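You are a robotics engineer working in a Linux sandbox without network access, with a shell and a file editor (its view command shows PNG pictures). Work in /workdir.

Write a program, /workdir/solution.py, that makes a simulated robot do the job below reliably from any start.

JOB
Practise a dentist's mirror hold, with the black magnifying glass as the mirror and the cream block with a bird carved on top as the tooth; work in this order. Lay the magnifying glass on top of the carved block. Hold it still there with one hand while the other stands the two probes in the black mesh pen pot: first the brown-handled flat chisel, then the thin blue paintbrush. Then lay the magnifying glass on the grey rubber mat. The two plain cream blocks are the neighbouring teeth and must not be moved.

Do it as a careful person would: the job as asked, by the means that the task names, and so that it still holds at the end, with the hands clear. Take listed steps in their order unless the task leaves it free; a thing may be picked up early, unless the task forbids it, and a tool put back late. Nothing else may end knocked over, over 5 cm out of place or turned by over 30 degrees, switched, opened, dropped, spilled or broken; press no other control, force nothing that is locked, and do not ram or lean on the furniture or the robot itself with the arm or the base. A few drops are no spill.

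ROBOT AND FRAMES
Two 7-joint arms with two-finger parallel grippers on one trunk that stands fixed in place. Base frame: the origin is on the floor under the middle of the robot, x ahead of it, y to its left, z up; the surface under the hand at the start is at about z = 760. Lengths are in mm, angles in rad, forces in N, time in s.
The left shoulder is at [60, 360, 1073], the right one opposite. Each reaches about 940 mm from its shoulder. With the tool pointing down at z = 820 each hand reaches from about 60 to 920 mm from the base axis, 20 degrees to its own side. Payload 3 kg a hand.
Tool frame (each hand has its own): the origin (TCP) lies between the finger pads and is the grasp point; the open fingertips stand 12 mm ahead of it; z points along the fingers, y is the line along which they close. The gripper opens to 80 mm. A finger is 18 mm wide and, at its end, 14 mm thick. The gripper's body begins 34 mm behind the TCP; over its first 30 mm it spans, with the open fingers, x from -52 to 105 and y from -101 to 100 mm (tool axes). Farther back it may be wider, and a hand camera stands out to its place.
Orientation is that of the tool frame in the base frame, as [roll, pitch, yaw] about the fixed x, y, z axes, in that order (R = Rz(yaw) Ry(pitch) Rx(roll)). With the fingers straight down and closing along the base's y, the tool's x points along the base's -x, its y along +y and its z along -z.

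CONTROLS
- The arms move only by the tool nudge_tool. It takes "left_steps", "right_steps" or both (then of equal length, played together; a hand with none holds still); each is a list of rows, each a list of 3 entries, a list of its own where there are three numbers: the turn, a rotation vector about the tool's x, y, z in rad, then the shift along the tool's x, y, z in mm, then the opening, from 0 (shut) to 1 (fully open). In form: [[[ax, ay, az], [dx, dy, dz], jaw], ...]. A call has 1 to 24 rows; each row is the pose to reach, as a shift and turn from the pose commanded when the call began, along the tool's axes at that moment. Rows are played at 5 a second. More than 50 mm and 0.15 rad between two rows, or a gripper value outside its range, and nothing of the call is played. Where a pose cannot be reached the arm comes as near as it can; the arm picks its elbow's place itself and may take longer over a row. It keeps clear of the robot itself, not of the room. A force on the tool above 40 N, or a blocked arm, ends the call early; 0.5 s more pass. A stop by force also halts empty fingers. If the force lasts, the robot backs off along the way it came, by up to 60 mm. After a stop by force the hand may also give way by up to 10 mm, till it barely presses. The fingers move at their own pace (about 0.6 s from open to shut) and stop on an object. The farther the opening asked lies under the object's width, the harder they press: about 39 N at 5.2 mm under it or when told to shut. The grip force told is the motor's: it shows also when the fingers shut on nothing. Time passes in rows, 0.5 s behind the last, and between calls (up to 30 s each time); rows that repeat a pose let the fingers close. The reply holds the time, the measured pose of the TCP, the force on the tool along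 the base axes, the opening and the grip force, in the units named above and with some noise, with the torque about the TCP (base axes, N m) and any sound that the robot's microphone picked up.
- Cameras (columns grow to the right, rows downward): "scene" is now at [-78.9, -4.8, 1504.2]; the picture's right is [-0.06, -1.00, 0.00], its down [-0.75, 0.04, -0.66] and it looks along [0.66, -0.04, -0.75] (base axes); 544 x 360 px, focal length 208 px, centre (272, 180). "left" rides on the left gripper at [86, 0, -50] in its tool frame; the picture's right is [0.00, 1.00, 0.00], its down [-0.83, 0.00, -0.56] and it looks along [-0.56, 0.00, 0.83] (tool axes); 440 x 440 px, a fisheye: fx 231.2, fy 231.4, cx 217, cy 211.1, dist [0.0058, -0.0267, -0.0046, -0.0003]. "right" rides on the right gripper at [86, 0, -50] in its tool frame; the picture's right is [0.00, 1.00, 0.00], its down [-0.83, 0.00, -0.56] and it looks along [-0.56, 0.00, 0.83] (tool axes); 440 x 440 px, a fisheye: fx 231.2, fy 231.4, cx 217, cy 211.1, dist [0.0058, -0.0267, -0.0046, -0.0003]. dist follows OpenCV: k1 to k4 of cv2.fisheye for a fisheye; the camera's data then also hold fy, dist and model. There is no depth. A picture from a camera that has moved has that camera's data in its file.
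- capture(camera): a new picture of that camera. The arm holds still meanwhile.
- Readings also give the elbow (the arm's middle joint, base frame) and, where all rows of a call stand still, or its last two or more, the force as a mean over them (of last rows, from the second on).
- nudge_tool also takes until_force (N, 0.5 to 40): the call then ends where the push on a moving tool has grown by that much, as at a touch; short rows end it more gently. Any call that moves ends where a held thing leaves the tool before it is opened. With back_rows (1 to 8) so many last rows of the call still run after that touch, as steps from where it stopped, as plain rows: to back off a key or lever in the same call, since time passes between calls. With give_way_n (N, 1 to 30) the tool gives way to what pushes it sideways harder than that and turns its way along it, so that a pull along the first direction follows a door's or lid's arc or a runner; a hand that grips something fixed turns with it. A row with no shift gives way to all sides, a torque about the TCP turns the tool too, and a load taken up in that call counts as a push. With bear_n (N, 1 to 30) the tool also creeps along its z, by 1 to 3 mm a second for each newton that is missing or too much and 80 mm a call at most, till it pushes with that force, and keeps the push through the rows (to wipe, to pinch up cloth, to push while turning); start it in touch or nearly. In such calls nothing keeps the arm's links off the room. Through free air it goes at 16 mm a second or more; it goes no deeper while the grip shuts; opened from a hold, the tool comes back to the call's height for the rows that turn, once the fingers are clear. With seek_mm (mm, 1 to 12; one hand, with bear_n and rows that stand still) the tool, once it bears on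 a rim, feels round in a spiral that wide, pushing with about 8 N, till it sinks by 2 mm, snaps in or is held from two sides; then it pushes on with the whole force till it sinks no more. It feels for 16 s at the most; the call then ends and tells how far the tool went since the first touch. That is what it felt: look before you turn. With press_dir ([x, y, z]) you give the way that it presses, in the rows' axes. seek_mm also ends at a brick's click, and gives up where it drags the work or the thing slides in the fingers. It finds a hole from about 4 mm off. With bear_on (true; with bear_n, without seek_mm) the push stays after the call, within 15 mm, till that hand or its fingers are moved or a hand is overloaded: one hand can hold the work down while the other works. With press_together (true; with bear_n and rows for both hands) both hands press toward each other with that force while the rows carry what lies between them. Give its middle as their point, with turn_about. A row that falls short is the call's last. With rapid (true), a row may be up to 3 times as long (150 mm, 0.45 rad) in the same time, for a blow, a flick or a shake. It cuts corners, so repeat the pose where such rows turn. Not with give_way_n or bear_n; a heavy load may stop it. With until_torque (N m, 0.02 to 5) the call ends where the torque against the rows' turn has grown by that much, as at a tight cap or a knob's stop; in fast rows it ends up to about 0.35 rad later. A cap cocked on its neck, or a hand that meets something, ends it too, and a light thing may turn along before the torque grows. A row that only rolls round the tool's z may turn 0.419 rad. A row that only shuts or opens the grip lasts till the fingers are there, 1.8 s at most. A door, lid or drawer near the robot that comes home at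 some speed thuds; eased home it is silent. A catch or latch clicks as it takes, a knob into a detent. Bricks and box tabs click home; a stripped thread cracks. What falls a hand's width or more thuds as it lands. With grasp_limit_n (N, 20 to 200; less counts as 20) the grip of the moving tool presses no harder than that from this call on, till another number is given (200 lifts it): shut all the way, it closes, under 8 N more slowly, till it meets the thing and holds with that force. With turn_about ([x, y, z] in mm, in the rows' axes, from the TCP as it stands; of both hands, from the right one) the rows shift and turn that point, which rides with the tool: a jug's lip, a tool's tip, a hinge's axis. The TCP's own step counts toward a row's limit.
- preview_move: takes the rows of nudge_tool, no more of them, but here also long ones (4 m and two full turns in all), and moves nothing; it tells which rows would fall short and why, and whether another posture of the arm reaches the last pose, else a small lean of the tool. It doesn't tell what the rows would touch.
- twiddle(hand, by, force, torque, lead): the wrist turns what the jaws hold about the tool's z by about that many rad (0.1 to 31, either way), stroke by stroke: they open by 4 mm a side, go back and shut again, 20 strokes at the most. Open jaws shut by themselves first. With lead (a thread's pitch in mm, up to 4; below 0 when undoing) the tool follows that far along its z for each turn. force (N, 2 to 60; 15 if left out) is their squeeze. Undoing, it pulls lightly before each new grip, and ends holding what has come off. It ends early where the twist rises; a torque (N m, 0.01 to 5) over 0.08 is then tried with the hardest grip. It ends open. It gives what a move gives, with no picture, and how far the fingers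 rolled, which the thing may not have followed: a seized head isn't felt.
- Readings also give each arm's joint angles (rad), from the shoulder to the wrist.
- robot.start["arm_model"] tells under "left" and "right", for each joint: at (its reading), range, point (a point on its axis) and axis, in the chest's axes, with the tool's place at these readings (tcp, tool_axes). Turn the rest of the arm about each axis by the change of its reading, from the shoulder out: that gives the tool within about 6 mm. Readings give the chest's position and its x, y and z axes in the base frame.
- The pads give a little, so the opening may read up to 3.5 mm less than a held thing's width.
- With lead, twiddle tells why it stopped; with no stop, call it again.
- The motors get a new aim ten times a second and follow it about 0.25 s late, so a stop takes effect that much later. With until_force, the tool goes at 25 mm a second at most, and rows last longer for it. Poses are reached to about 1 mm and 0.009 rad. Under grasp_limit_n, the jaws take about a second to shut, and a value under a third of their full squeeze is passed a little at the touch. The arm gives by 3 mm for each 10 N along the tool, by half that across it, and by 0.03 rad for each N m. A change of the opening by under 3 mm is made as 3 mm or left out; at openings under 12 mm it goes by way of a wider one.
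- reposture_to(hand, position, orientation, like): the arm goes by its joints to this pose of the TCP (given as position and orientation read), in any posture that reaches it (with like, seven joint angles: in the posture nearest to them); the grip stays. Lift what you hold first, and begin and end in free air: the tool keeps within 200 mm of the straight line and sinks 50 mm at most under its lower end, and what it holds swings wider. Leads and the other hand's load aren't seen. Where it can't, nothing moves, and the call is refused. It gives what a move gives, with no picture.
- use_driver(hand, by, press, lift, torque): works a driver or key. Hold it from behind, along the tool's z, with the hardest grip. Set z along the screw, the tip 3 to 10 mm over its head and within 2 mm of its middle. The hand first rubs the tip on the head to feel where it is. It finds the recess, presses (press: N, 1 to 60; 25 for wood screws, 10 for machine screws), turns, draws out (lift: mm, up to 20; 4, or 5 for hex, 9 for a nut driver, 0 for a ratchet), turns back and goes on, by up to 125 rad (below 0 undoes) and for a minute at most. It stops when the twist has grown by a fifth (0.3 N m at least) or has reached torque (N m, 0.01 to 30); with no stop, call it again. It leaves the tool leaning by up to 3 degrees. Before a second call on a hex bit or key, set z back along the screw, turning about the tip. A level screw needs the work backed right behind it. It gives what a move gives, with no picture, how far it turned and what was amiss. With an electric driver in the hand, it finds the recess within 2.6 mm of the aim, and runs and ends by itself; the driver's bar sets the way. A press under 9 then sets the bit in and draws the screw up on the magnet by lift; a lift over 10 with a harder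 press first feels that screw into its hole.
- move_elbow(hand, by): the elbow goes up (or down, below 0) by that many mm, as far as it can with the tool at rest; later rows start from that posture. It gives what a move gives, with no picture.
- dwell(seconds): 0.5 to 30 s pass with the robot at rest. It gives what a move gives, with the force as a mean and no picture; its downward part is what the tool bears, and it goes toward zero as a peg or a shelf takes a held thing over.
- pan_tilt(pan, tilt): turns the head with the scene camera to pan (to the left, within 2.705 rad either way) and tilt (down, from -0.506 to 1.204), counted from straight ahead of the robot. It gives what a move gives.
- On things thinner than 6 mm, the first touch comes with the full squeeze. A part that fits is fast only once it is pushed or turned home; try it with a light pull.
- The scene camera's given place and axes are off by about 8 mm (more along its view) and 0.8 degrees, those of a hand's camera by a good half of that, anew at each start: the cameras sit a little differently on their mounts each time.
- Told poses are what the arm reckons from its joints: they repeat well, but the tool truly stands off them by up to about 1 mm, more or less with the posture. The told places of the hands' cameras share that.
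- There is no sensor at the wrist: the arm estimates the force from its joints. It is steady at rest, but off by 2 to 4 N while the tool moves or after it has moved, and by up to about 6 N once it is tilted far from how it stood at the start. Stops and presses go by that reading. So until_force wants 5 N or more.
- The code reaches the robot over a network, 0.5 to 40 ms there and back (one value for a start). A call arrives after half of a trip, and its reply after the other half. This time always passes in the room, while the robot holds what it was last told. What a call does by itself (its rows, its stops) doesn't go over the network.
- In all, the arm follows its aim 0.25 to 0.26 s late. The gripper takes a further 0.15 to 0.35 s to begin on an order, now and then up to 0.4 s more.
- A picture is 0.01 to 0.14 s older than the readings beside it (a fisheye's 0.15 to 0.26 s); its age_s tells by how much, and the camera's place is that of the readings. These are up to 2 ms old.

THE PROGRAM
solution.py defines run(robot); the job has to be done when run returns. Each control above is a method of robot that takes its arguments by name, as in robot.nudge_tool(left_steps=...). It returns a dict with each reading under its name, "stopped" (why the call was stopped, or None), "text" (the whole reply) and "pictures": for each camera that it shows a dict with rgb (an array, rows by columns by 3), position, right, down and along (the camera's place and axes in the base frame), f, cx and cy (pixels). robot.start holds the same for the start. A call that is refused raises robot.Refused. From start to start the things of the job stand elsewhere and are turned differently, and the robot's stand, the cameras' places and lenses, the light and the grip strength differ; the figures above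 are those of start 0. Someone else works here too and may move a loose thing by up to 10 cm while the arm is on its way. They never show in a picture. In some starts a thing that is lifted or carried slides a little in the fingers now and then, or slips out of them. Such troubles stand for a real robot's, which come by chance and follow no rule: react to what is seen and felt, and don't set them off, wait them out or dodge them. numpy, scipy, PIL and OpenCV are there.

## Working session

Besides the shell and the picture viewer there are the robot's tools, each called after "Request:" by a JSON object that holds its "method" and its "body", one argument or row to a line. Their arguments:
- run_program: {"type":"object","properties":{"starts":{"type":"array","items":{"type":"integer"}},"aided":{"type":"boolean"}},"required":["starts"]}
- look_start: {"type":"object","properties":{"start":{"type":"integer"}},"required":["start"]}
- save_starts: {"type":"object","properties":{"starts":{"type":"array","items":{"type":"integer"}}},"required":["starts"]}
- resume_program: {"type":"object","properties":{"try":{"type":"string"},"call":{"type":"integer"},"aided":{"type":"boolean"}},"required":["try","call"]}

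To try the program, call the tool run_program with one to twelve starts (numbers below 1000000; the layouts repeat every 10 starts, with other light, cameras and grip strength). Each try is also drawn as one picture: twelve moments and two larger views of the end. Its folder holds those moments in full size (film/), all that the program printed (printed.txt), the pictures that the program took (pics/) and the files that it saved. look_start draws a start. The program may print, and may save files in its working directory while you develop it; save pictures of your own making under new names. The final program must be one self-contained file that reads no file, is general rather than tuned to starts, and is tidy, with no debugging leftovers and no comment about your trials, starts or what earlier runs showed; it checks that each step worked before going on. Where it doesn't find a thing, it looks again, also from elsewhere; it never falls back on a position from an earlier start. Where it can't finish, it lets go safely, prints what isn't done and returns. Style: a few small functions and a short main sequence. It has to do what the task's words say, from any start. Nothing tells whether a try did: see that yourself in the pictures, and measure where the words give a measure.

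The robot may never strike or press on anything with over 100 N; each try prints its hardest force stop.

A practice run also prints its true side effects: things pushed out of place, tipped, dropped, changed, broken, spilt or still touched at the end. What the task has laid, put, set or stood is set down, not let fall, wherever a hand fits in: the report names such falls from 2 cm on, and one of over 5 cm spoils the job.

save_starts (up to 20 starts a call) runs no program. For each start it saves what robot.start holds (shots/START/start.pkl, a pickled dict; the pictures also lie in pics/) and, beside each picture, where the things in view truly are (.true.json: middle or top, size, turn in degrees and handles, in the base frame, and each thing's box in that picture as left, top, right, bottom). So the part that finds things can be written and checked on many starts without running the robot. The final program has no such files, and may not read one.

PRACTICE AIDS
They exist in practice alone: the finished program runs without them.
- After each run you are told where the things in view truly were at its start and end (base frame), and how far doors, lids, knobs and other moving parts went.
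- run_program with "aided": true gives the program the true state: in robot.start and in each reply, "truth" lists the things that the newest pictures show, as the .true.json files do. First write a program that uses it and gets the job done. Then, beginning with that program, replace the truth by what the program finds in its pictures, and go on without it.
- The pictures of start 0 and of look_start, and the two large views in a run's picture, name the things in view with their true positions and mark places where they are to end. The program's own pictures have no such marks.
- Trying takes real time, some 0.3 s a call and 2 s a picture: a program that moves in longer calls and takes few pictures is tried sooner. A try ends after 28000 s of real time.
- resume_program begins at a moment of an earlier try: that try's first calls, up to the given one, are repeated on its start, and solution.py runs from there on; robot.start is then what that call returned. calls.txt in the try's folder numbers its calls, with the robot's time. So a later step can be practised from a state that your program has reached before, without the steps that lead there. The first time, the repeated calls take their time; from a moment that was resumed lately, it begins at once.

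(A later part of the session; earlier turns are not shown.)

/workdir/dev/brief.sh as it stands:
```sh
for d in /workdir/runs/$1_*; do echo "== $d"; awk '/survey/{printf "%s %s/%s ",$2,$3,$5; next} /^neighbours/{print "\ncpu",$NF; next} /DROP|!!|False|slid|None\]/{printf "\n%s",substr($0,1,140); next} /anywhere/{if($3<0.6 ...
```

```bash
cd /workdir && sh dev/brief.sh 035 | grep -v 'unwind False' | cut -c1-115 | head -90
```

```text
== /workdir/runs/035_start102
tooth 0.79/0.74 pot 0.74/0.25 mat 0.93/-1.00 glass 0.77/0.42 chisel 0.63/0.31 brush 0.79/0.34 
   slid chisel #26 [ 3.4 -0.3  1.1] 3.8 err [ 2. -0. -3.] yaw -4
   DROPPED the brush slipped from the fingers 182.1 [453.  71. 886.]
   slid brush #39 [0.2 0.  3.7] 6.2 err [1. 3. 3.] yaw 1
   slid brush #40 [ 0.1  0.  -2.9] 4.9 err [-0.  1.  3.] yaw -61
cpu 56
== /workdir/runs/035_start116
tooth 0.72/0.72 pot 0.77/0.25 mat 0.93/0.60 glass 0.57/0.49 chisel 0.71/0.58 brush 0.87/0.45 
   slid chisel #24 [ 4.6 -2.1  0.1] 5.2 err [-0. -3. -0.] yaw -0
   DROPPED the brush slipped from the fingers 176.3 [369.  89. 835.]
cpu 53
== /workdir/runs/035_start23
tooth 0.79/0.77 pot 0.76/0.25 mat 0.93/0.20 glass 0.81/0.38 chisel 0.57/0.39 brush 0.84/0.40 
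   !! unreachable left brush 540 174.9
put left brush [None] True t 191.6 w 79.9 #35 [360. 120. 764.] 
   !! unreachable left brush 540 212.4
put left brush [None] True t 229.6 w 79.9 #43 [410. 120. 764.] 
   !! unreachable left brush 540 252.3
put left brush [None] True t 269.4 w 79.9 #51 [360. 120. 764.] 
   !! unreachable left brush 540 290.2
put left brush [None] True t 307.3 w 79.9 #59 [360. 120. 764.] 
   !! unreachable left brush 540 328.6
   DROPPED the brush slipped from the fingers 331.7 [398. 100. 881.]
   !! unreachable left brush 540 355.3
   DROPPED the brush slipped from the fingers 366.0 [376.  81. 784.]
   DROPPED the brush slipped from the fingers 389.4 [369.  84. 836.]
   slid brush #84 [ 0.5  0.  -6.7] 11.2 err [ 1. -1.  1.] yaw -1
   plan cost 1.0 gap 6.2 by 204 heading 20
cpu 90
== /workdir/runs/035_start26
tooth 0.73/0.71 pot 0.57/0.27 mat 0.94/0.64 glass 0.81/0.50 chisel 0.68/0.61 brush 0.87/0.43 
   slid glass #14 [-1.3  0.8 -0.8] 9.1 err [-1. -2. -0.] yaw -0
   DROPPED the chisel slipped from the fingers 130.3 [454.  96. 826.]
   slid chisel #30 [ 4.6 -1.  -4.7] 8.2 err [-1. -0. -3.] yaw -9
   check put pot -0.01 #30 off 0
   slid chisel #32 [-0.7  0.   2.2] 3.2 err [ 2. -2. -1.] yaw -2
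   slid glass #49 [ 2.4 -0.3 -0.1] 4.4 err [ 0. -1.  1.] yaw 1
cpu 54
== /workdir/runs/035_start36
tooth 0.73/0.72 pot 0.62/0.27 mat 0.93/0.63 glass 0.81/0.45 chisel 0.69/0.54 brush 0.89/0.52 
   slid chisel #24 [ 3.5 -1.4  2.2] 5.1 err [ 0. -0.  2.] yaw 1
   check put pot -0.02 #26 off 0
   slid brush #33 [ 0.6  0.  -7.4] 12.4 err [ 0. -1. -1.] yaw 0
cpu 50
== /workdir/runs/035_start37
tooth 0.78/0.71 pot 0.85/0.35 mat 0.91/0.46 glass 0.79/0.36 chisel 0.69/0.51 brush 0.83/0.41 
take left chisel [] False t 121.8 w 80.0 #22 [493. 122. 770.] err [-0. -1. -0.] yaw -1
   plan cost 2.3 gap 7.4 by 127 heading 140
cpu 51
```

```bash
cd /workdir && cat mk.sh && wc -l dev/p_*.py && cat dev/p_job.py
```

```text
cd /workdir/dev; cat p_motion.py p_view.py p_find.py p_job.py $1 > ../solution.py; python -m pyflakes ../solution.py 2>/dev/null; python -c "import ast;ast.parse(open('../solution.py').read())"; wc ../solution.py
  162 dev/p_aided.py
   17 dev/p_exp.py
  243 dev/p_find.py
    6 dev/p_force.py
  402 dev/p_job.py
  261 dev/p_motion.py
   40 dev/p_oracle.py
   91 dev/p_res.py
    8 dev/p_tmp.py
   80 dev/p_truth.py
   91 dev/p_view.py
 1401 total


# The job

Grasp = namedtuple("Grasp", "places leans skews camera opening")
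GRASPS = {"glass": Grasp((-3, -12), (10, 0, -10, -20, -28), (0, -12, 12), (0, 2), 46),
          "hold": Grasp((-66, -56), (10, 20, 0, -10), (0,), (0, 3), 54),
          "chisel": Grasp((-52, -60, -46), (25, 33, 41, 15, 5), (0, -12, 12, -24, 24), (4, 0), 50),
          "brush": Grasp((42, 30, 18), (33, 25, 15, 5), (0, -12, 12, -24, 24), (12, 0), 40)}
MAKESHIFTS = {"glass": Grasp((-45, -12, -60, -76), (10, -10, -30), (0, -18, 18, -34, 34), (0, 2), 60),
              "chisel": Grasp((-20, 2, 22, -42, -62), (25, 5, -15, 41), (0, -18, 18, -34, 34), (1, 0), 56),
              "brush": Grasp((10, 46, 70, -25, -55), (25, 5, -15), (0, -18, 18, -36, 36), (1, 0), 42)}
LOOKOUTS = (((430, 170, 310), -63, -11), ((650, 190, 300), -25, -18), ((560, 250, 240), 0, -40),
            ((440, 400, 320), 46, -29), ((470, 380, 340), 0, -14))


def lookout(arm, index):
    (x, y, height), heading, lean = LOOKOUTS[index]
    return hand_pose((x, arm.sign * y, DESK + height), arm.sign * heading, lean)


def grasps(pose, name, style, others):
    """(cost, tool pose, how the fingers will swing the thing) for the ways of gripping a thing among others."""
    options, shape = [], SHAPES[name]
    thing, hand = cKDTree(place(pose, shape)), np.vstack([PALM, *fingers(style.opening)])
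    for along, side, lean, skew in product(style.places, (1, -1), style.leans, style.skews):
        tool = hand_pose(place(pose, [along, 0, 0]), yaw_of(pose) + skew + 90 - 90 * side * FOOT[name], side * lean)
        tips = tool[2, 3] - HALF[name][2] + (2.5 if pose[2, 2] > 0.98 else -5)
        tips = tips if tips > DESK + 3.5 else DESK + HALF[name][2] / 5
        tool = raised(tool, tips - place(tool, fingers(0)[0])[:, 2].min())
        cost = abs(along - style.places[0]) / 12 + ((lean - style.leans[0]) / 15) ** 2 + (skew / 16) ** 2
        swing = turned(along, 0, 0, skew) @ turned(-along, 0, 0)
        if nearest(thing, place(tool, hand), 9) > 8 and (not skew or nearest(others, place(pose @ swing, shape)) > 6):
            options.append((cost + style.camera[side < 0], tool, swing))
    return options


def stances(name, things):
    """(cost, pose) for the ways of standing a probe in the pot: near its middle, and off the chisel's foot."""
    chisel = cKDTree(place(things["chisel"], np.linspace((-25, 0, 0), (75, 0, 0), 20))[:, :2])
    feet = [(0, 0)] if name == "chisel" else product((-9, 0, 9), (-20, -10, 0, 10, 20))
    for (along, across), yaw, dip in product(feet, range(0, 360, 20), (78, 86)):
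        x, y, z = place(turned(*things["pot"][:3, 3], yaw), [along, across, 0])
        crowding = max(0, 22 - chisel.query([x, y])[0])
        cost = (dip - 78) / 5 + (along / 8) ** 2 + (across / 20) ** 2 + (crowding / 4) ** 2
        yield cost, standing(name, x, y, z, yaw, dip)


def berths(name, target, things):
    """(cost, pose) for the ways in which a thing may come to rest on or in its target, or else on the desk."""
    pose = things[target or name]
    x, y, z = pose[:3, 3]
    if target == "tooth":
        return [(abs(yaw - 90) / 25, turned(x, y, z + 38.5, yaw) @ turned(-27, 0, 0)) for yaw in range(30, 151, 15)]
    if target == "mat":
        return [(3 - 3 * np.cos((yaw + 40) * DEG), turned(x, y, z + 10.5, yaw) @ turned(-9, 0, 0))
                for yaw in yaw_of(pose) + 45 + 90 * np.arange(4)]
    if target == "pot":
        return stances(name, things)
    attitudes = [(abs(dip) / 2, turned(0, 0, 0, yaw_of(pose), dip)) for dip in range(-24, 25, 12)]
    attitudes.append((4, turned(-x, -y, 0) @ pose))
    spots = product((360, 410), (-120, -50, 20, 50, 120), range(-60, 61, 30))
    return [(cost + abs(side - (-120 if name == "glass" else 120)) / 70 + abs(turn) / 100,
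             grounded(name, turned(ahead, side, 0, turn) @ attitude))
            for (ahead, side, turn), (cost, attitude) in product(spots, attitudes)]


class Job:
    """What is known about the desk, and the steps that are carried out on it."""

    def __init__(self, robot):
        readings = dict(robot.start)
        self.left, self.right = Arm(robot, "left", readings), Arm(robot, "right", readings)
        self.things, self.neighbours, self.bystanders = {}, [], np.empty((0, 3))
        self.random = np.random.default_rng(0)

    def other(self, arm):
        return self.right if arm is self.left else self.left

    def obstacles(self, *but):
        """Points on the things, leaving out what is down in the pot."""
        points = np.vstack([place(pose, SHAPES[name]) for name, pose in self.things.items() if name not in but]
                           + [place(pose, SHAPES["tooth"]) for pose in self.neighbours])
        x, y, z = (points - self.things["pot"][:3, 3]).T
        return points[(np.hypot(x, y) > 36) | (z > 55)]

    def plan(self, arm, options, skip, onto=None, opening=80, vary=0.0):
        """The cheapest option whose pose is clear of everything and within reach, and the way to a place over it."""
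        body, tree, doubtful = arm.body(opening), cKDTree(self.obstacles(skip)), cKDTree(self.bystanders)
        everything = cKDTree(np.vstack([self.obstacles(skip, onto), place(self.other(arm).pose, PALM)]))

        def aloft(pose):
            pose = raised(pose, max(0, DESK + 105 - place(pose, body)[:, 2].min()))
            while nearest(tree, place(pose, body), 40) < 40:
                pose = raised(pose, 12)
            return pose

        def hover(pose):
            out = pose[:2, 3] - arm.points[0, :2]
            return aloft(turned(*out * 0.7 * max(0, 320 / np.linalg.norm(out) - 1), 0) @ pose)

        def risk(pose):
            gap = min(*(nearest(everything, place(raised(pose, height), body)) for height in (0, 40, 80)),
                      place(pose, PALM)[:, 2].min() - DESK + 8)
            doubt = ((30 - nearest(doubtful, place(pose, PALM))) / 16) ** 2
            return ((30 - gap) / 8) ** 2 + doubt if gap > 6 else np.inf

        costs = [option[0] + risk(option[1]) for option in options] + self.random.uniform(0, vary, len(options))
        best = [k for k in np.argsort(costs)[:120] if np.isfinite(costs[k])]
        if best:
            hovers = np.array([hover(options[k][1]) for k in best])
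            joints, totals = arm.postures(np.array([options[k][1] for k in best]), hovers, self.other(arm))
            totals += np.repeat(costs[best], 3)
            for n in [n for n in np.argsort(totals)[:24] if np.isfinite(totals[n])]:
                option = options[best[n // 3]]
                route = [aloft(pose) for pose in arm.sweep(joints[n])] + [hovers[n // 3]]
                if arm.can(route + [raised(option[1], 35), option[1]]):
                    return option, route
        raise Unreachable(f"the {arm.side} hand finds no clear pose within its reach")

    def go(self, arm, options, skip, **wishes):
        """Travels to a place over the best option and opens an empty hand there; None if the arm was stopped."""
        try:
            option, route = self.plan(arm, options, skip, **wishes)
        except Unreachable:
            if not arm.unwind():
                raise
            option, route = self.plan(arm, options, skip, **wishes)
        if not arm.move(*route):
            return None
        if not arm.holds and arm.opening < 80:
            arm.grip(80)
        return option

    def park(self, arm):
        with suppress(Unreachable):
            self.go(arm, [(0, lookout(arm, -1))], arm.holds)

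    def view(self, arm):
        """A new view from the hand, with what it holds measured and then left out."""
        view = View(*arm.picture(), arm.mount, arm.cast)
        if arm.holds:
            arm.held, shape = in_hand(view, arm.holds, arm.pose, arm.held), SHAPES[arm.holds]
            view.hide(np.array_split(place(arm.pose @ arm.held, shape[np.argsort(shape[:, 0])]), 3))
        return view

    def survey(self):
        """Looks the desk over with both hands, which also shows how their cameras sit, and finds the things."""
        views = []
        for arm in (self.left, self.right):
            pictures = []
            for index in range(len(LOOKOUTS)):
                arm.move(lookout(arm, index), pace=45)
                pictures.append(arm.picture())
            raw = [View(*picture) for picture in pictures]
            arm.mount, arm.cast = mount_error(raw), desk_colour(raw)
            views += [View(*picture, arm.mount, arm.cast) for picture in pictures]
        found = {name: on_desk(views, name, 40 if name == "tooth" else 20) for name in SHAPES}
        self.neighbours = [pose for score, pose in found["tooth"] if score > SURE and not carved(views, pose)]
        self.bystanders = bystanders(views)
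        found["tooth"].sort(key=lambda seen: seen.score < SURE or not carved(views, seen.pose))
        self.things = {name: seen[0].pose for name, seen in found.items()}
        for name, (score, pose) in ((name, seen[0]) for name, seen in found.items()):
            if score < SURE or name == "tooth" and not carved(views, pose):
                arm = self.left if pose[1, 3] > 0 else self.right
                self.seek(arm, name)
                self.park(arm)

    def look_down(self, arm, spot, offset, vary):
        """A view of a spot from above and about `offset` behind it, past whatever the hand holds."""
        options, sides = [], (-0.6, 0.6) if arm.holds else (0,)
        for heading, back, side, height in product(range(0, 360, 30), (20, 90, 150, 220), sides, (240, 320)):
            eye = place(turned(*spot, DESK + height, heading), [-back, side * height, 0])
            options.append((abs(back - offset) / 15 + height / 50,
                            hand_pose(eye, heading, np.arctan2(back, height) / DEG - 28) @ turned(-86, 0, 50)))
        with suppress(Unreachable):
            self.go(arm, options, arm.holds, vary=vary)
        view = self.view(arm)
        pot = tracked(view, "pot", self.things["pot"])
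        if pot.score > SURE:
            self.things["pot"] = pot.pose
        return view

    def seek(self, arm, name):
        """Finds a thing in two views, looking first where it is expected and then farther afield."""
        expected = self.things[name][:2, 3]
        afield = sorted(product((400, 620), arm.sign * np.array([-120, 130, 400])),
                        key=lambda spot: np.hypot(*spot - expected))
        spots, hints = [expected, expected, *afield, expected], []
        for attempt, spot in enumerate(spots):
            views = [self.look_down(arm, spot, offset, attempt) for offset in (20, 90)]
            score, pose = anywhere(views, name, self.things)
            where = pose[:2, 3]
            if score > SURE and np.hypot(*where - spot) < 130:
                self.things[name] = pose
                return
            if score > SURE - 0.1 and len(hints) < 5 and all(np.hypot(*where - hint) > 50 for hint in hints):
                hints.append(where)
                spots.insert(attempt + 1, where)
        raise Missing(f"the {name} is not to be found")

    def take(self, arm, name, style, vary):
        """Grips a thing, looking again on the way down; False if it was not where it had been seen."""
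        seen = self.things[name]
        under = "tooth" if seen[2, 3] > DESK + 60 else "mat"
        others = cKDTree(self.obstacles(name, under))
        option = self.go(arm, grasps(seen, name, style, others), name, onto=under, opening=style.opening, vary=vary)
        if not option:
            return False
        grasp = np.linalg.inv(seen) @ option[1]
        for height in (40, 6):
            score, pose = tracked(self.view(arm), name, self.things[name])
            if score < 0.22:
                return False
            self.things[name], goal = pose, raised(pose @ grasp, height)
            roomy = height == 40 and nearest(others, place(goal, fingers(80))) > 25
            arm.opening = 80 if roomy else style.opening
            if apart(pose, seen) > 15 or not (arm.move(goal) if roomy else arm.lower(goal) < 4):
                return False
        if refine([self.view(arm)], name, pose).score < 0.1 or arm.lower(pose @ grasp, 1.5) > 4:
            return False
        arm.grip(0)
        if not 0.8 * HALF[name][2] < arm.read("gripper_width") < 3.2 * HALF[name][2]:
            arm.grip(style.opening)
            return False
        arm.holds, arm.held = name, np.linalg.inv(arm.pose) @ pose @ option[2]
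        arm.held[1, 3] = 0
        return True

    def put(self, arm, target, vary):
        """Sets the held thing on its target and lets go; False if either has shifted or something is in the way."""
        name, held = arm.holds, arm.held
        options = [(cost, pose @ np.linalg.inv(held), pose) for cost, pose in berths(name, target, self.things)]
        option = self.go(arm, options, name, onto=target != "pot" and target, opening=GRASPS[name].opening,
                         vary=vary if target else 2)
        if not option:
            return False
        for height in (110, 60, 10) if target == "pot" else (30, 8):
            view = self.view(arm)
            if apart(arm.held, held) > 15 or target and refine([view], target, self.things[target]).score < -0.12:
                return False
            goal = option[2] @ np.linalg.inv(arm.held)
            if arm.lower(raised(goal, height)) > 2:
                break
        else:
            arm.lower(raised(goal, -7), 1.5)
        if arm.pose[2, 3] > goal[2, 3] + (10 if target in ("tooth", "mat") else 25):
            return False
        self.things[name] = option[2]
        arm.let_go()
        return True

    def pick(self, arm, name, style, vary):
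        """Grips a thing, or else backs off, finds it anew and returns False."""
        if self.take(arm, name, style, vary):
            return True
        arm.move(raised(arm.pose, 40))
        self.seek(arm, name)
        return False

    def drag(self, arm, name, vary):
        """Draws a thing that cannot be gripped toward open desk, under the shut fingertips."""
        pose, others, places = self.things[name], cKDTree(self.obstacles(name, "mat")), MAKESHIFTS[name].places

        def gaps(points, step):
            return np.array([nearest(others, points + share * step, 60) for share in (0.2, 0.5, 0.75, 1)])

        def crowding(step):
            inward = np.hypot(*(pose[:3, 3] + step)[:2] - (400, 0))
            return np.sum(1000 / (2 + gaps(place(pose, SHAPES[name]), step))) + inward / 2

        step = min((place(turned(0, 0, 0, yaw), [50, 0, 0]) for yaw in range(0, 360, 15)), key=crowding)
        options = [(abs(along - places[0]) / 12 + abs(lean) / 10,
                    hand_pose(place(pose, [along, 0, 0]), heading, lean) @ turned(0, 0, -12 - HALF[name][2]))
                   for along, heading, lean in product(places, range(0, 360, 15), (0, -15, 15, -30, 30))]
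        options = [option for option in options if gaps(place(option[1], arm.body(0)), step).min() > 8]
        option = self.go(arm, options, name, onto="mat", opening=0, vary=vary)
        if option:
            arm.grip(0)
            if arm.lower(raised(option[1], 10)) < 4 and arm.lower(raised(option[1], -6), 1.5) > 1:
                arm.move(frame(step) @ arm.pose, pace=7, bear_n=7)
                self.things[name] = frame(step) @ pose
            arm.move(raised(arm.pose, 40))
        self.seek(arm, name)

    def lift(self, arm):
        """Lifts the held thing; from the tooth it is drawn off low, handle first, away from the other blocks."""
        pose = self.things[arm.holds]
        if pose[2, 3] > DESK + 60:
            arm.move(raised(arm.pose, 16), turned(*-105 * pose[:2, 0], 20) @ arm.pose, pace=20)
        else:
            arm.move(raised(arm.pose, 60), pace=20)
        self.view(arm)

    def carry(self, arm, target):
        """Lifts the held thing and sets it on its target or, where that fails with this grip, in the open."""
        self.lift(arm)
        for attempt in range(8):
            try:
                if self.put(arm, target, attempt):
                    return
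                arm.move(raised(arm.pose, 30))
                target = target if attempt < 3 else None
                if target:
                    self.seek(arm, target)
            except (Unreachable, Missing):
                target = None
        raise Failed(f"the {arm.holds} could not be set down")

    def deliver(self, arm, name, target):
        """Carries the held thing and sees where it has come to rest; False if it slipped out on the way."""
        try:
            self.carry(arm, target)
            laid = True
        except Dropped:
            laid, self.things[name] = False, turned(*(arm.pose @ arm.held)[:2, 3], DESK + HALF[name][2])
            arm.grip(GRASPS[name].opening)
        self.seek(arm, name)
        return laid

    def shift(self, arm, name, target, vary):
        """One go at moving a thing; True if it was set down. What lies in a tight spot is first laid in the open."""
        for style, goal in ((GRASPS[name], target), (MAKESHIFTS[name], None)):
            with suppress(Unreachable):
                return self.pick(arm, name, style, vary) and self.deliver(arm, name, goal)
        self.drag(arm, name, vary)
        return False

    def bring(self, arm, name, target):
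        """Moves a thing until it is seen to rest on its target; a glass that fell there is laid anew."""
        for attempt in range(16):
            laid = self.shift(arm, name, target, attempt / 3)
            if (laid or target == "pot") and (not target or self.rests(name, target)):
                return
        raise Failed(f"the {name} does not come to rest where it should")

    def rests(self, name, target):
        pose = np.linalg.inv(self.things[target]) @ self.things[name]
        if target == "pot":
            return abs(pose[2, 0]) > 0.6 and np.hypot(*place(pose, [FOOT[name] * HALF[name][0], 0, 0])[:2]) < 50
        x, y, z = place(pose, [15, 0, 0])
        return max(abs(x), abs(y)) < {"tooth": 30, "mat": 40}[target] and z > HALF[target][2] and pose[2, 2] > 0.97

    def gather(self):
        """Where the hand that is to handle a thing cannot grip it, has the other lay it nearer the middle."""
        for arm, name in ((self.left, "brush"), (self.left, "chisel"), (self.right, "glass")):
            try:
                style, others = MAKESHIFTS[name], cKDTree(self.obstacles(name, "mat"))
                self.plan(arm, grasps(self.things[name], name, style, others), name, opening=style.opening)
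            except Unreachable:
                self.bring(self.other(arm), name, None)
                self.park(self.other(arm))

    def hold(self):
        """Lays the glass on the tooth and takes it by the end of its handle, which leaves the left hand room."""
        for attempt in range(6):
            if not self.rests("glass", "tooth"):
                self.bring(self.right, "glass", "tooth")
            if self.pick(self.right, "glass", GRASPS["hold"], attempt / 3):
                return
        raise Failed("the glass could not be held on the tooth")

    def stand(self, name):
        self.bring(self.left, name, "pot")
        if self.right.read("gripper_width") < HALF["glass"][2]:
            raise Failed("the right hand has lost hold of the glass")

    def finish(self):
        self.park(self.left)
        self.right.let_go()
        self.bring(self.right, "glass", "mat")
        self.park(self.right)

    def give_up(self):
        """Sets down whatever is still held and takes the hands away."""
        for arm in (self.left, self.right):
            with suppress(Failed, arm.robot.Refused):
                if arm.holds and apart(arm.pose @ arm.held, self.things[arm.holds]) > 15:
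                    self.put(arm, None, 0)
            with suppress(Failed, arm.robot.Refused):
                if arm.holds and apart(arm.pose @ arm.held, self.things[arm.holds]) > 15:
                    arm.lower(raised(arm.pose, DESK - place(arm.pose, arm.body(0))[:, 2].min()))
            with suppress(Failed, arm.robot.Refused):
                arm.let_go()
                self.park(arm)


def run(robot):
    job = Job(robot)
    steps = [("find the things", job.survey),
             ("get them within reach", job.gather),
             ("lay the magnifying glass on the carved block and hold it", job.hold),
             ("stand the chisel in the pot", lambda: job.stand("chisel")),
             ("stand the paintbrush in the pot", lambda: job.stand("brush")),
             ("lay the magnifying glass on the mat", job.finish)]
    for index, (_, step) in enumerate(steps):
        try:
            step()
        except (Failed, robot.Refused) as trouble:
            print(f"Stopped, as {trouble}. Not done:", "; ".join(text for text, _ in steps[index:]))
            return job.give_up()
    print("The job is done.")
```

```bash
cd /workdir && cat dev/p_motion.py && cat dev/fake.py && cat dev/p_truth.py
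```

```text
"""Dentist's mirror hold: the right hand lays and holds the magnifying glass, the left stands the probes.

Lengths are in mm. A thing's pose is that of its middle, with x toward the lens, the blade or the bristles.
"""
from collections import namedtuple
from contextlib import suppress
from itertools import combinations, product

import cv2
import numpy as np
from scipy.optimize import least_squares
from scipy.spatial import cKDTree
from scipy.spatial.transform import Rotation, Slerp

DESK = 760.0
DEG = np.pi / 180


class Failed(Exception):
    """A step that could not be brought off."""


class Unreachable(Failed):
    """No pose for a step is both clear and within reach."""


class Missing(Failed):
    """A thing is nowhere to be seen."""


class Dropped(Failed):
    """The held thing has left the fingers."""


# Geometry

def frame(position, turn=np.eye(3)):
    pose = np.eye(4)
    pose[:3, :3], pose[:3, 3] = turn, position
    return pose


def turned(x, y, z, yaw=0.0, dip=0.0, roll=0.0):
    return frame([x, y, z], Rotation.from_euler("ZYX", [yaw, dip, roll], degrees=True).as_matrix())


def hand_pose(position, heading, lean=0.0):
    """Fingers down, with the camera facing `heading`; `lean` points the fingers that way too."""
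    return turned(*position, heading, 180 - lean)


def yaw_of(pose):
    return np.arctan2(pose[1, 0], pose[0, 0]) / DEG


def raised(pose, height):
    return frame(pose[:3, 3] + [0, 0, height], pose[:3, :3])


def place(pose, points):
    return np.asarray(points, float) @ pose[:3, :3].T + pose[:3, 3]


def apart(one, two):
    """How far two poses differ, a degree counting as a millimetre."""
    step = np.linalg.inv(one) @ two
    return np.hypot(np.linalg.norm(step[:3, 3]), Rotation.from_matrix(step[:3, :3]).magnitude() / DEG)


def nearest(tree, points, limit=30):
    """The gap between the points and those of a tree, up to a limit."""
    return min(tree.query(points, distance_upper_bound=limit)[0].min(), limit)


def box(xs, ys, zs, step=8):
    """Points on the faces of a box."""
    axes = [np.linspace(a, b, int((b - a) / step) + 2) for a, b in (xs, ys, zs)]
    points = np.stack(np.meshgrid(*axes), -1).reshape(-1, 3)
    return points[((points == points.min(0)) | (points == points.max(0))).any(1)]


def tube(radius, zs, x=0.0):
    return np.array([[x + radius * np.cos(a), radius * np.sin(a), z] for a in np.linspace(0, 2 * np.pi, 32)
                     for z in np.linspace(*zs, int((zs[1] - zs[0]) / 8) + 2)])


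def fingers(opening):
    one = np.vstack([box((-9, 9), (0, 14), (-8, 12)), box((-10, 10), (8, 27), (-34, -8))]) + [0, opening / 2, 0]
    return np.array([one, one * [1, -1, 1]])


PALM = np.vstack([box((-23, 23), (-101, 101), (-100, -34), 12), box((-53, -23), (-19, 19), (-82, -42)),
                  place(turned(95, 0, -63, dip=-34), box(*[(-16, 16)] * 3)), tube(46, (-250, -100))[::3]])
SHAPES = {"tooth": box((-45, 45), (-45, 45), (-31, 31)), "pot": tube(40, (-49, 49)),
          "mat": box((-75, 75), (-75, 75), (-1.5, 1.5), 200),
          "glass": np.vstack([tube(41, (-9, 9), 54), box((-95, 12), (-11, 11), (-9, 9))]),
          "chisel": np.vstack([box((-75, 33), (-9, 9), (-10.5, 10.5)), box((33, 75), (-6, 6), (-2, 2))]),
          "brush": box((-112, 112), (-3, 3), (-4.5, 4.5))}
FOOT = {"glass": 1, "chisel": 1, "brush": -1}
HALF = {name: shape.max(0) for name, shape in SHAPES.items()}


def grounded(name, pose):
    return raised(pose, DESK - place(pose, SHAPES[name])[:, 2].min())


# Arms

EASY = [0.0, -0.2, 0.0, 2.1, 0.0, 1.2, 0.0]


class Arm:
    """One arm: its readings, its kinematics and its moves."""

    def __init__(self, robot, side, readings):
        self.robot, self.side, self.sign = robot, side, 1 if side == "left" else -1
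        self.reply, self.opening, self.mount, self.cast = readings, 80, np.eye(4), 0
        self.holds, self.held = None, None
        model = robot.start["arm_model"][side]
        chest = frame(robot.start["chest position"], np.array(robot.start["chest axes"]).T)
        self.at, self.limits = np.array(model["at"]), np.array(model["range"])
        self.points = place(chest, model["point"])
        self.axes = np.array(model["axis"]) @ chest[:3, :3].T
        self.axes /= np.linalg.norm(self.axes, axis=1, keepdims=True)
        self.tool = chest @ frame(model["tcp"], Rotation.from_matrix(np.array(model["tool_axes"]).T).as_matrix())

    def read(self, name):
        return np.array(self.reply[f"{self.side}_{name}"], float)

    @property
    def pose(self):
        return frame(self.read("position"), Rotation.from_euler("xyz", self.read("orientation")).as_matrix())

    def body(self, opening):
        """Points on the hand and on what it holds, in the tool frame."""
        return np.vstack([PALM, *fingers(opening)] + ([place(self.held, SHAPES[self.holds])] if self.holds else []))

    def forward(self, joints):
        """Tool poses, joint points and joint axes for rows of joint angles."""
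        motion = np.tile(np.eye(4), (len(joints), 1, 1))
        points, axes = [], []
        for point, axis, angle in zip(self.points, self.axes, (joints - self.at).T):
            points.append(motion[:, :3, :3] @ point + motion[:, :3, 3])
            axes.append(motion[:, :3, :3] @ axis)
            step = np.tile(np.eye(4), (len(joints), 1, 1))
            step[:, :3, :3] = Rotation.from_rotvec(angle[:, None] * axis).as_matrix()
            step[:, :3, 3] = point - step[:, :3, :3] @ point
            motion = motion @ step
        return motion @ self.tool, np.stack(points, 1), np.stack(axes, 1)

    def solve(self, goals, joints):
        """Elbow-up joint angles for the goals, and how strained each posture is (inf: out of reach)."""
        low, high = self.limits.T
        for turn in range(60):
            poses, points, axes = self.forward(joints)
            twist = Rotation.from_matrix(goals[:, :3, :3] @ poses[:, :3, :3].transpose(0, 2, 1)).as_rotvec()
            miss = np.hstack([(goals[:, :3, 3] - poses[:, :3, 3]) / 400, twist])
            jacobian = np.concatenate([np.cross(axes, poses[:, None, :3, 3] - points) / 400, axes], 2)
            inverse = jacobian @ np.linalg.inv(jacobian.transpose(0, 2, 1) @ jacobian + 1e-3 * np.eye(6))
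            crowding = np.maximum(low + 0.35 - joints, 0) - np.maximum(joints - high + 0.35, 0)
            ease = (crowding - joints * [0, 0, 0.15, 0, 0, 0, 0]) * (turn < 52)
            step = ease + np.einsum("nij,nj->ni", inverse, miss - np.einsum("nij,ni->nj", jacobian, ease))
            joints = np.clip(joints + step / np.maximum(1, 3 * np.abs(step).max(1, keepdims=True)), low, high)
        strain = (30 * (crowding ** 2).sum(1) + (np.maximum(1250 - points[:, 3, 2], 0) / 100) ** 2
                  + 4 * np.maximum(np.abs(joints[:, 4]) - 1.5, 0))
        fits = (np.abs(miss).max(1) < 0.005) & (np.minimum(joints - low, high - joints).min(1) > 0.04)
        return joints, np.where(fits, strain, np.inf)

    def bones(self, joints):
        """Points along the forearm and the wrist."""
        poses, points, _ = self.forward(joints)
        chain = np.stack([points[:, 3], points[:, 4], *(poses[:, :3, 3] - d * poses[:, :3, 2] for d in (207, 120))], 1)
        return np.concatenate([chain[:, :-1] * (1 - k) + chain[:, 1:] * k for k in np.linspace(0, 1, 6)], 1)

    def postures(self, goals, hovers, other):
        """Up to three postures over each goal, one for each way of winding the wrist, and their costs."""
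        bearing = -self.sign * np.arctan2(*(goals[0, :2, 3] - self.points[0, :2])[::-1])
        seeds = np.tile([[bearing, 0.3, 0, 2.5, 0, 0.9, roll] for roll in (-2.8, -0.8, 1.2)], (len(goals), 1))
        down, strain = self.solve(np.repeat(goals, 3, 0), seeds)
        up, strain_up = self.solve(np.repeat(hovers, 3, 0), down)
        column = [[*self.points[0, :2], z] for z in np.arange(DESK, self.points[0, 2] + 40, 40)]
        bones = np.concatenate([self.bones(down), self.bones(up)], 1)
        room = np.minimum(cKDTree(other.bones(other.read("joint angles")[None])[0]).query(bones)[0] - 35,
                          cKDTree(column).query(bones)[0]).min(1)
        return up, (strain + strain_up + (np.maximum(200 - room, 0) / 30) ** 2 + np.abs(up - down).max(1) ** 2
                    + 0.15 * np.abs(up - self.read("joint angles")).sum(1))

    def sweep(self, joints):
        """The poses that the tool passes when the joints turn evenly to a posture."""
        start = self.solve(self.pose[None], self.read("joint angles")[None])[0][0]
        return self.forward(np.linspace(start, joints, 18))[0]

    def rows(self, poses):
        rows, last = [], np.zeros(3)
        for step in np.linalg.inv(self.pose) @ np.array(poses):
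            turn = Rotation.from_matrix(step[:3, :3]).as_rotvec()
            if np.linalg.norm(turn - last) > np.pi:
                turn *= 1 - 2 * np.pi / np.linalg.norm(turn)
            rows.append([turn.tolist(), step[:3, 3].tolist(), self.opening / 80])
            last = turn
        return {f"{self.side}_steps": rows}

    def can(self, poses):
        return "short" not in self.robot.preview_move(**self.rows(poses))["text"]

    def play(self, poses, **options):
        self.reply.update(self.robot.nudge_tool(**self.rows(poses), **options))
        if self.holds and self.read("gripper_width") < 2:
            raise Dropped(f"the {self.holds} slipped from the fingers")
        return not self.reply["stopped"] and "out of reach" not in self.reply["text"]

    def move(self, *poses, pace=36, **options):
        """Moves through the poses at `pace` mm a row; False where the move was stopped."""
        poses = np.array([self.pose, *poses])
        turns = Rotation.from_matrix(poses[:, :3, :3])
        legs = np.maximum(np.linalg.norm(np.diff(poses[:, :3, 3], axis=0), axis=1) / pace,
                          (turns[:-1].inv() * turns[1:]).magnitude() / 0.12)
        marks = np.cumsum([0, *(legs + 1e-3)])
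        times = np.linspace(0, marks[-1], int(marks[-1]) + 2)[1:]
        path = [frame([np.interp(t, marks, axis) for axis in poses[:, :3, 3].T], turn)
                for t, turn in zip(times, Slerp(marks, turns)(times).as_matrix())]
        return all(self.play(path[first:first + 24], **options) for first in range(0, len(path), 24))

    def lower(self, goal, pace=5):
        """Sinks gently to the goal and returns by how much a touch, felt twice, kept it higher."""
        if not self.move(goal, pace=pace, until_force=6) and self.pose[2, 3] > goal[2, 3] + 12:
            self.move(raised(self.pose, 6))
            self.move(goal, pace=2, until_force=7)
        return self.pose[2, 3] - goal[2, 3]

    def unwind(self):
        """Raises an arm whose wrist has flipped over and turns the wrist back in stages; False if it has not."""
        if abs(self.read("joint angles")[4]) < 1.6:
            return False
        self.move(raised(self.pose, max(0, DESK + 180 - self.pose[2, 3])))
        twist, bend, roll = self.read("joint angles")[4:]
        stages = np.linspace([*EASY[:4], twist, max(bend, -0.2), roll], EASY, 4)
        self.move(*self.sweep(stages[0]))
        for joints, pose in zip(stages[1:], self.forward(stages[1:])[0]):
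            angles = Rotation.from_matrix(pose[:3, :3]).as_euler("xyz")
            with suppress(self.robot.Refused):
                if self.pose[2, 3] > DESK + 250:
                    self.reply.update(self.robot.reposture_to(hand=self.side, position=pose[:3, 3].tolist(),
                                                              orientation=angles.tolist(), like=joints.tolist()))
        return True

    def grip(self, opening):
        self.opening, self.holds = opening, None
        self.play([self.pose] * 2)

    def let_go(self):
        self.grip(min(80, self.read("gripper_width") + 30))
        self.move(self.pose @ turned(0, 0, -25), self.pose @ turned(0, 0, -60), pace=20)
        self.grip(80)

    def picture(self):
        """A picture from the settled hand, and the parts of the hand that stand in it."""
        self.reply.update(self.robot.dwell(seconds=0.5))
        parts = [box((-22, 22), (y, y + 26), (-70, -35)) for y in range(-104, 104, 26)]
        parts += list(fingers(self.read("gripper_width")))
        return self.robot.capture(camera=self.side)["pictures"][self.side], [place(self.pose, part) for part in parts]
exec(open('/workdir/dev/ev2.py').read().split("if __name__")[0])
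import warnings; warnings.simplefilter('ignore')
class Fake:
    def __init__(s,start): s.start=start
    def preview_move(s,**k): return dict(text='ok')
def setarm(arm,pose):
    seeds=np.array([[-arm.sign*np.arctan2(*(pose[:2,3]-arm.points[0,:2])[::-1]),.3,0,2.5,0,.9,r] for r in(-2.8,-.8,1.2)])
    j,c=arm.solve(np.repeat(pose[None],3,0),seeds); arm.reply.update({arm.side+'_position':pose[:3,3],arm.side+'_orientation':Rotation.from_matrix(pose[:3,:3]).as_euler('xyz'),arm.side+'_joint angles':j[c.argmin()]})
def make(r):
    k=int(r.split('start')[1])%10; j=Job(Fake(pickle.load(open(f'/workdir/shots/{k}/start.pkl','rb')))); L=log(r); E=[e for e in L if e['tag'].startswith('survey')]
    j.things={n:alltruth(E,n)[0] for n in SHAPES}
    for n in('pot','tooth','mat'): j.things[n]=turned(*j.things[n][:3,3],yaw_of(j.things[n]))
    j.neighbours=[turned(*T[:3,3],yaw_of(T)) for T in alltruth(E,'block')]; j.bystanders=bystanders([view(r,e) for e in E])
    for a in(j.left,j.right): setarm(a,lookout(a,-1))
    return j
def free(j,n,P,gap):
    O=j.obstacles(n,'mat'); O=O[O[:,2]<790]; S=place(P,SHAPES[n])
    inside=any((np.abs(place(np.linalg.inv(B),S)[:,:2]).max(1)<45).any() for B in j.neighbours+[j.things['tooth']])
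    return not inside and cKDTree(O).query(S)[0].min()>gap

import pickle,sys,time
KEY={'magnifying glass':'glass','carved bird block':'tooth','flat chisel':'chisel','pen pot':'pot','art brush':'brush','rubber carving mat':'mat','plain basswood block':'block'}
LOG=[]; STATE={}; _print=print; _F=open('dbg.txt','w')
def dbg(*a): _print(*a,file=_F,flush=True)
def _err(name,P):
    for e in LOG[::-1][:10]:
        t=[t for t in e['truth'] if KEY.get(t['name'])==name]
        if t: return 'err %s yaw %.0f'%((P[:3,3]-t[0]['centre']).round(),(yaw_of(P)-t[0]['yaw']+(45 if name in('tooth','mat') else 180))%(90 if name in('tooth','mat') else 360)-(45 if name in('tooth','mat') else 180))
    return ''
_picture=Arm.picture
def picture(arm):
    class Spy:
        def __getattr__(s,k): return getattr(STATE['robot'],k)
        def capture(s,camera): STATE['r']=STATE['robot'].capture(camera=camera); return STATE['r']
    arm.robot=Spy(); pic,parts=_picture(arm); arm.robot=STATE['robot']; j=STATE['job']
    f=sys._getframe(1); st=[]
    while f:
        n=f.f_code.co_name; l=f.f_locals
        if n in('take','put','carry','seek','survey'):
            h={'seek':(250,330)[len(LOG)>0 and LOG[-1]['tag'].endswith(':250')],'take':0 if 'pose' in l and arm.opening<80 else l.get('height','')}.get(n,l.get('height',''))
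            st.append(n+':'+str(l.get('name',arm.holds))+':'+str(l.get('target',''))+':'+str(h))
        f=f.f_back
    LOG.append(dict(tag=st[0] if st else '',cam=arm.side,pic=pic,truth=STATE['r'].get('truth',[]),pose=arm.pose,width=float(arm.read('gripper_width')),holds=arm.holds,held=arm.held,things=dict(j.things),time=arm.reply['time']))
    return pic,parts
Arm.picture=picture
_play=Arm.play
def play(arm,poses,**o):
    try: ok=_play(arm,poses,**o)
    except Dropped as e: dbg('   DROPPED',e,arm.reply['time'],arm.pose[:3,3].round()); raise
    if arm.read('elbow')[2]<1180 and arm.reply['time']>STATE.get('el',0): STATE['el']=arm.reply['time']+15; dbg('   !! elbow',arm.side,arm.reply['time'],arm.read('elbow').round())
    if not ok:
        if 'as much as was asked' in str(arm.reply['stopped']): dbg('   touch %.1f above'%(arm.pose[2,3]-poses[-1][2,3]))
        else: dbg('   !! stop',arm.side,arm.reply['time'],str(arm.reply['stopped'])[:110],'reach' if 'out of reach' in arm.reply['text'] else '',arm.pose[:3,3].round())
    return ok
Arm.play=play
_unw=Arm.unwind
def unw(a):
    q=a.read('joint angles'); r=_unw(a); dbg('   !! unwind',r,q.round(1),a.read('joint angles').round(1),a.reply['time'],a.reply['stopped']); return r
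Arm.unwind=unw
def traced(name):
    f=getattr(Job,name)
    def g(s,arm,*a,**k):
        n=arm.holds or a[0]; r=f(s,arm,*a,**k); n=a[0] if name!='put' else n
        dbg(name,arm.side,n,[x for x in a[:1] if name=='put'],r,'t',arm.reply['time'],'w',arm.read('gripper_width'),'#%d'%(len(LOG)-1),s.things[n][:3,3].round(),_err(n,s.things[n]) if name!='put' else ''); return r
    setattr(Job,name,g)
traced('drag'); traced('take'); traced('put'); traced('seek')
_plan=Job.plan
def plan(s,arm,options,skip,onto=None,opening=80,vary=0.):
    try: o,route=_plan(s,arm,options,skip,onto,opening,vary)
    except Unreachable: dbg('   !! unreachable',arm.side,skip,len(options),arm.reply['time']); raise
    if len(o)>2: dbg('   plan cost %.1f gap %.1f by %.0f heading %.0f'%(o[0],cKDTree(s.obstacles(skip,onto)).query(place(o[1],arm.body(opening)))[0].min(),cKDTree(s.bystanders).query(place(o[1],PALM))[0].min(),yaw_of(o[1]@turned(0,0,0,0,180))))
    return o,route
Job.plan=plan
def spy(name):
    f=globals()[name]
    def g(*a,**k):
        r=f(*a,**k)
        if name=='in_hand':
            if apart(r,a[3])>.1: dbg('   slid',a[1],'#%d'%(len(LOG)-1),(np.linalg.inv(a[3])@r)[:3,3].round(1),round(apart(r,a[3]),1),_err(a[1],a[2]@r))
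        elif name=='on_desk':
            if len(a[0])>3: dbg('   survey',a[1],'%.2f'%r[0].score,'next %.2f'%max([x.score for x in r if np.linalg.norm((x.pose-r[0].pose)[:2,3])>30]+[-1]),_err(a[1],r[0].pose))
        elif name=='anywhere' or a[1]!='pot': dbg('   '+name,a[1],'%.2f'%r.score,r.pose[:3,3].round(),_err(a[1],r.pose))
        return r
    globals()[name]=g
for n in('in_hand','anywhere','tracked','on_desk'): spy(n)
_refine=refine
def refine(*a,**k):
    r=_refine(*a,**k); n=sys._getframe(1).f_code.co_name
    if n in('put','take'): dbg('   check',n,a[1],'%.2f'%r.score,'#%d'%(len(LOG)-1),'off %.0f'%np.linalg.norm((r.pose-a[2])[:2,3]))
    return r
_init=Job.__init__
def init(s,robot): _init(s,robot); STATE.update(robot=robot,job=s)
Job.__init__=init
_run=run
def run(robot):
    try: _run(robot)
    finally:
        dbg('neighbours',[p[:2,3].round().tolist() for p in STATE['job'].neighbours],'cpu %.0f'%time.process_time())
        pickle.dump(LOG,open('log.pkl','wb'))
```

```bash
cd /workdir && cat dev/lib.py | head -80; sh dev/brief.sh 035 2>/dev/null | head -5; grep -n "unreach\|gap\|plan" runs/035_start23/dbg.txt | head -60
```

```text
import sys,pickle,re,time,glob,os
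for f in ('p_motion','p_view','p_find','p_job'): exec(open(f'/workdir/dev/{f}.py').read())
sys.path.insert(0,'/workdir/dev'); from mont import mont
KEY={'magnifying glass':'glass','carved bird block':'tooth','flat chisel':'chisel','pen pot':'pot','art brush':'brush','rubber carving mat':'mat','plain basswood block':'block'}
_L={}
def log(run):
    if run not in _L: _L[run]=pickle.load(open(f'/workdir/runs/{run}/log.pkl','rb'))
    return _L[run]
def covers(e):
    return [place(e['pose'],p) for p in [*fingers(e['width'])] + [box((-22, 22), (y, y + 26), (-70, -35)) for y in range(-104, 104, 26)]]
def heldcover(e):
    if not e['holds']: return []
    t=truths(e,e['holds']); P=t[0][0] if t else e['pose']@e['held']; S=SHAPES[e['holds']]
    return [place(P,p) for p in np.array_split(S[np.argsort(S[:,0])],3)]
_M={}
def mounts(run):
    f=f'/workdir/runs/{run}/mounts.pkl'
    if run not in _M:
        if not os.path.exists(f):
            pickle.dump({cam:calib([View(e['pic'],covers(e)) for e in log(run) if e['cam']==cam and e['tag'].startswith('survey')]) for cam in ('left','right')},open(f,'wb'))
        _M[run]=pickle.load(open(f,'rb'))
    return _M[run]
def calib(V): return mount_error(V),desk_colour(V)
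def view(run,e,hide=False): return View(e['pic'],covers(e)+(heldcover(e) if hide else []),*mounts(run)[e['cam']])
def truepose(t,name,near=None):
    H=t['foot_top_z'][1]-t['foot_top_z'][0]; L,_,d=t['size']; dip=0
    if name=='glass': dip=min(t['tilt'],180-t['tilt'])
    elif name in('chisel','brush') and H>d+2.5:
        a=np.arange(0,80,.5); dip=t['tilt'] if name=='chisel' and abs(L*np.sin(t['tilt']*DEG)+.6*d*np.cos(t['tilt']*DEG)-H)<9 else a[np.argmin(np.abs(L*np.sin(a*DEG)+d*np.cos(a*DEG)*(1-.7*np.sin(a*DEG))-H))]
        if name=='brush' and abs(t['tilt']-dip)<9 and dip>60: dip=t['tilt']
    C=[turned(*t['centre'],t['yaw'],s*dip) for s in (1,-1)]
    if near is None or dip>45: return C[name=='brush']
    return min(C,key=lambda c:np.abs(c[:3,0]-near[:3,0]).sum())
def truths(e,name): return [(truepose(t,name,e['pose']@e['held'] if e['holds']==name else None),t) for t in e['truth'] if KEY.get(t['name'])==name]
RUNS=['011_start10','011_start11']+[f'012_start{i}' for i in range(12,20)]+['013_start20','013_start21','015_start22','014_start23','014_start24','014_start25','015_start26','015_start27','017_start28','017_start29','017_start30']
def draw(run,e,items=(),text=''):
    v=view(run,e); im=np.ascontiguousarray((255*(e['pic']['rgb'][:,:,::-1]/255.)**.75).astype('uint8'))
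    for name,P,col in items:
        for x,y in v.pixels(probes(OUTLINES[name][::2],P[None],v.camera[:3,3])[1])[0]:
            if 0<=x<439 and 0<=y<439: im[round(y),round(x)]=col; im[int(y),int(x)+1]=col
    im=np.ascontiguousarray(im[::-1,::-1]); cv2.putText(im,run[-7:]+' '+e['tag']+' '+text,(3,14),0,.42,(0,255,255),1); return im
RUNS+=[f'020_start{i}' for i in (32,33,34,35,37)]+[f'023_start{i}' for i in (102,103,106,109)]
def frompics(run):
    import json
    F=[f for f in sorted(glob.glob(f'/workdir/runs/{run}/pics/*.png')) if '/000_' not in f]; L=[]
    cam=frame([86,0,-50],Rotation.from_matrix(np.array([[0,1,0],[-.829,0,-.559],[-.559,0,.829]]).T).as_matrix())
    s=pickle.load(open('/workdir/shots/0/start.pkl','rb')); p=s['pictures']['left']
    cam=np.linalg.inv(frame(s['left_position'],Rotation.from_euler('xyz',s['left_orientation']).as_matrix()))@frame(p['position'],np.array([p[k] for k in('right','down','along')]).T)
    for k,f in enumerate(F):
        p=json.load(open(f[:-4]+'.json')); p['rgb']=cv2.imread(f)[:,:,::-1].copy()
        pose=frame(p['position'],np.array([p[k] for k in('right','down','along')]).T)@np.linalg.inv(cam); pose[:3,:3]=Rotation.from_matrix(pose[:3,:3]).as_matrix()
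        L.append(dict(tag='survey' if k<10 else '',cam=f.split('_')[-1][:-4],pic=p,pose=pose,width=80,truth=[],holds=None))
    _L[run]=L; return L
== /workdir/runs/035_start102
tooth 0.79/0.74 pot 0.74/0.25 mat 0.93/-1.00 glass 0.77/0.42 chisel 0.63/0.31 brush 0.79/0.34 
   slid chisel #26 [ 3.4 -0.3  1.1] 3.8 err [ 2. -0. -3.] yaw -4
   DROPPED the brush slipped from the fingers 182.1 [453.  71. 886.]
   slid brush #39 [0.2 0.  3.7] 6.2 err [1. 3. 3.] yaw 1
7:   plan cost 0.0 gap 52.2 by 106 heading -31
8:   plan cost 4.8 gap 24.5 by 21 heading 139
9:   plan cost 0.0 gap 77.4 by 154 heading -22
10:   plan cost 0.0 gap 72.1 by 117 heading -22
15:   plan cost 0.0 gap 49.9 by 53 heading 90
22:   plan cost 0.0 gap 48.0 by 55 heading 91
27:   plan cost 1.5 gap 22.2 by 27 heading 145
32:   plan cost 1.6 gap 20.7 by 80 heading 160
40:   plan cost 0.0 gap 56.0 by 72 heading -31
45:   !! unreachable left brush 540 174.9
47:   plan cost 0.0 gap 71.4 by 101 heading -30
52:   plan cost 0.0 gap 70.0 by 103 heading -30
57:   !! unreachable left brush 540 212.4
59:   plan cost 0.0 gap 62.8 by 75 heading -30
64:   plan cost 0.0 gap 62.6 by 74 heading -30
69:   !! unreachable left brush 540 252.3
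71:   plan cost 0.0 gap 71.9 by 101 heading -30
76:   plan cost 0.0 gap 66.6 by 105 heading -29
81:   !! unreachable left brush 540 290.2
83:   plan cost 0.3 gap 92.7 by 100 heading -59
88:   plan cost 0.8 gap 98.7 by 112 heading -47
93:   !! unreachable left brush 540 328.6
95:   plan cost 0.3 gap 64.4 by 113 heading -29
99:   plan cost 0.0 gap 39.9 by 51 heading -37
104:   !! unreachable left brush 540 355.3
106:   plan cost 0.3 gap 94.0 by 107 heading -67
110:   plan cost 0.0 gap 101.0 by 114 heading -67
118:   plan cost 0.6 gap 84.0 by 91 heading -80
124:   plan cost 1.0 gap 6.2 by 204 heading 20
133:   plan cost 0.0 gap 49.3 by 53 heading 91
138:   plan cost 3.0 gap 24.9 by 50 heading 49
```

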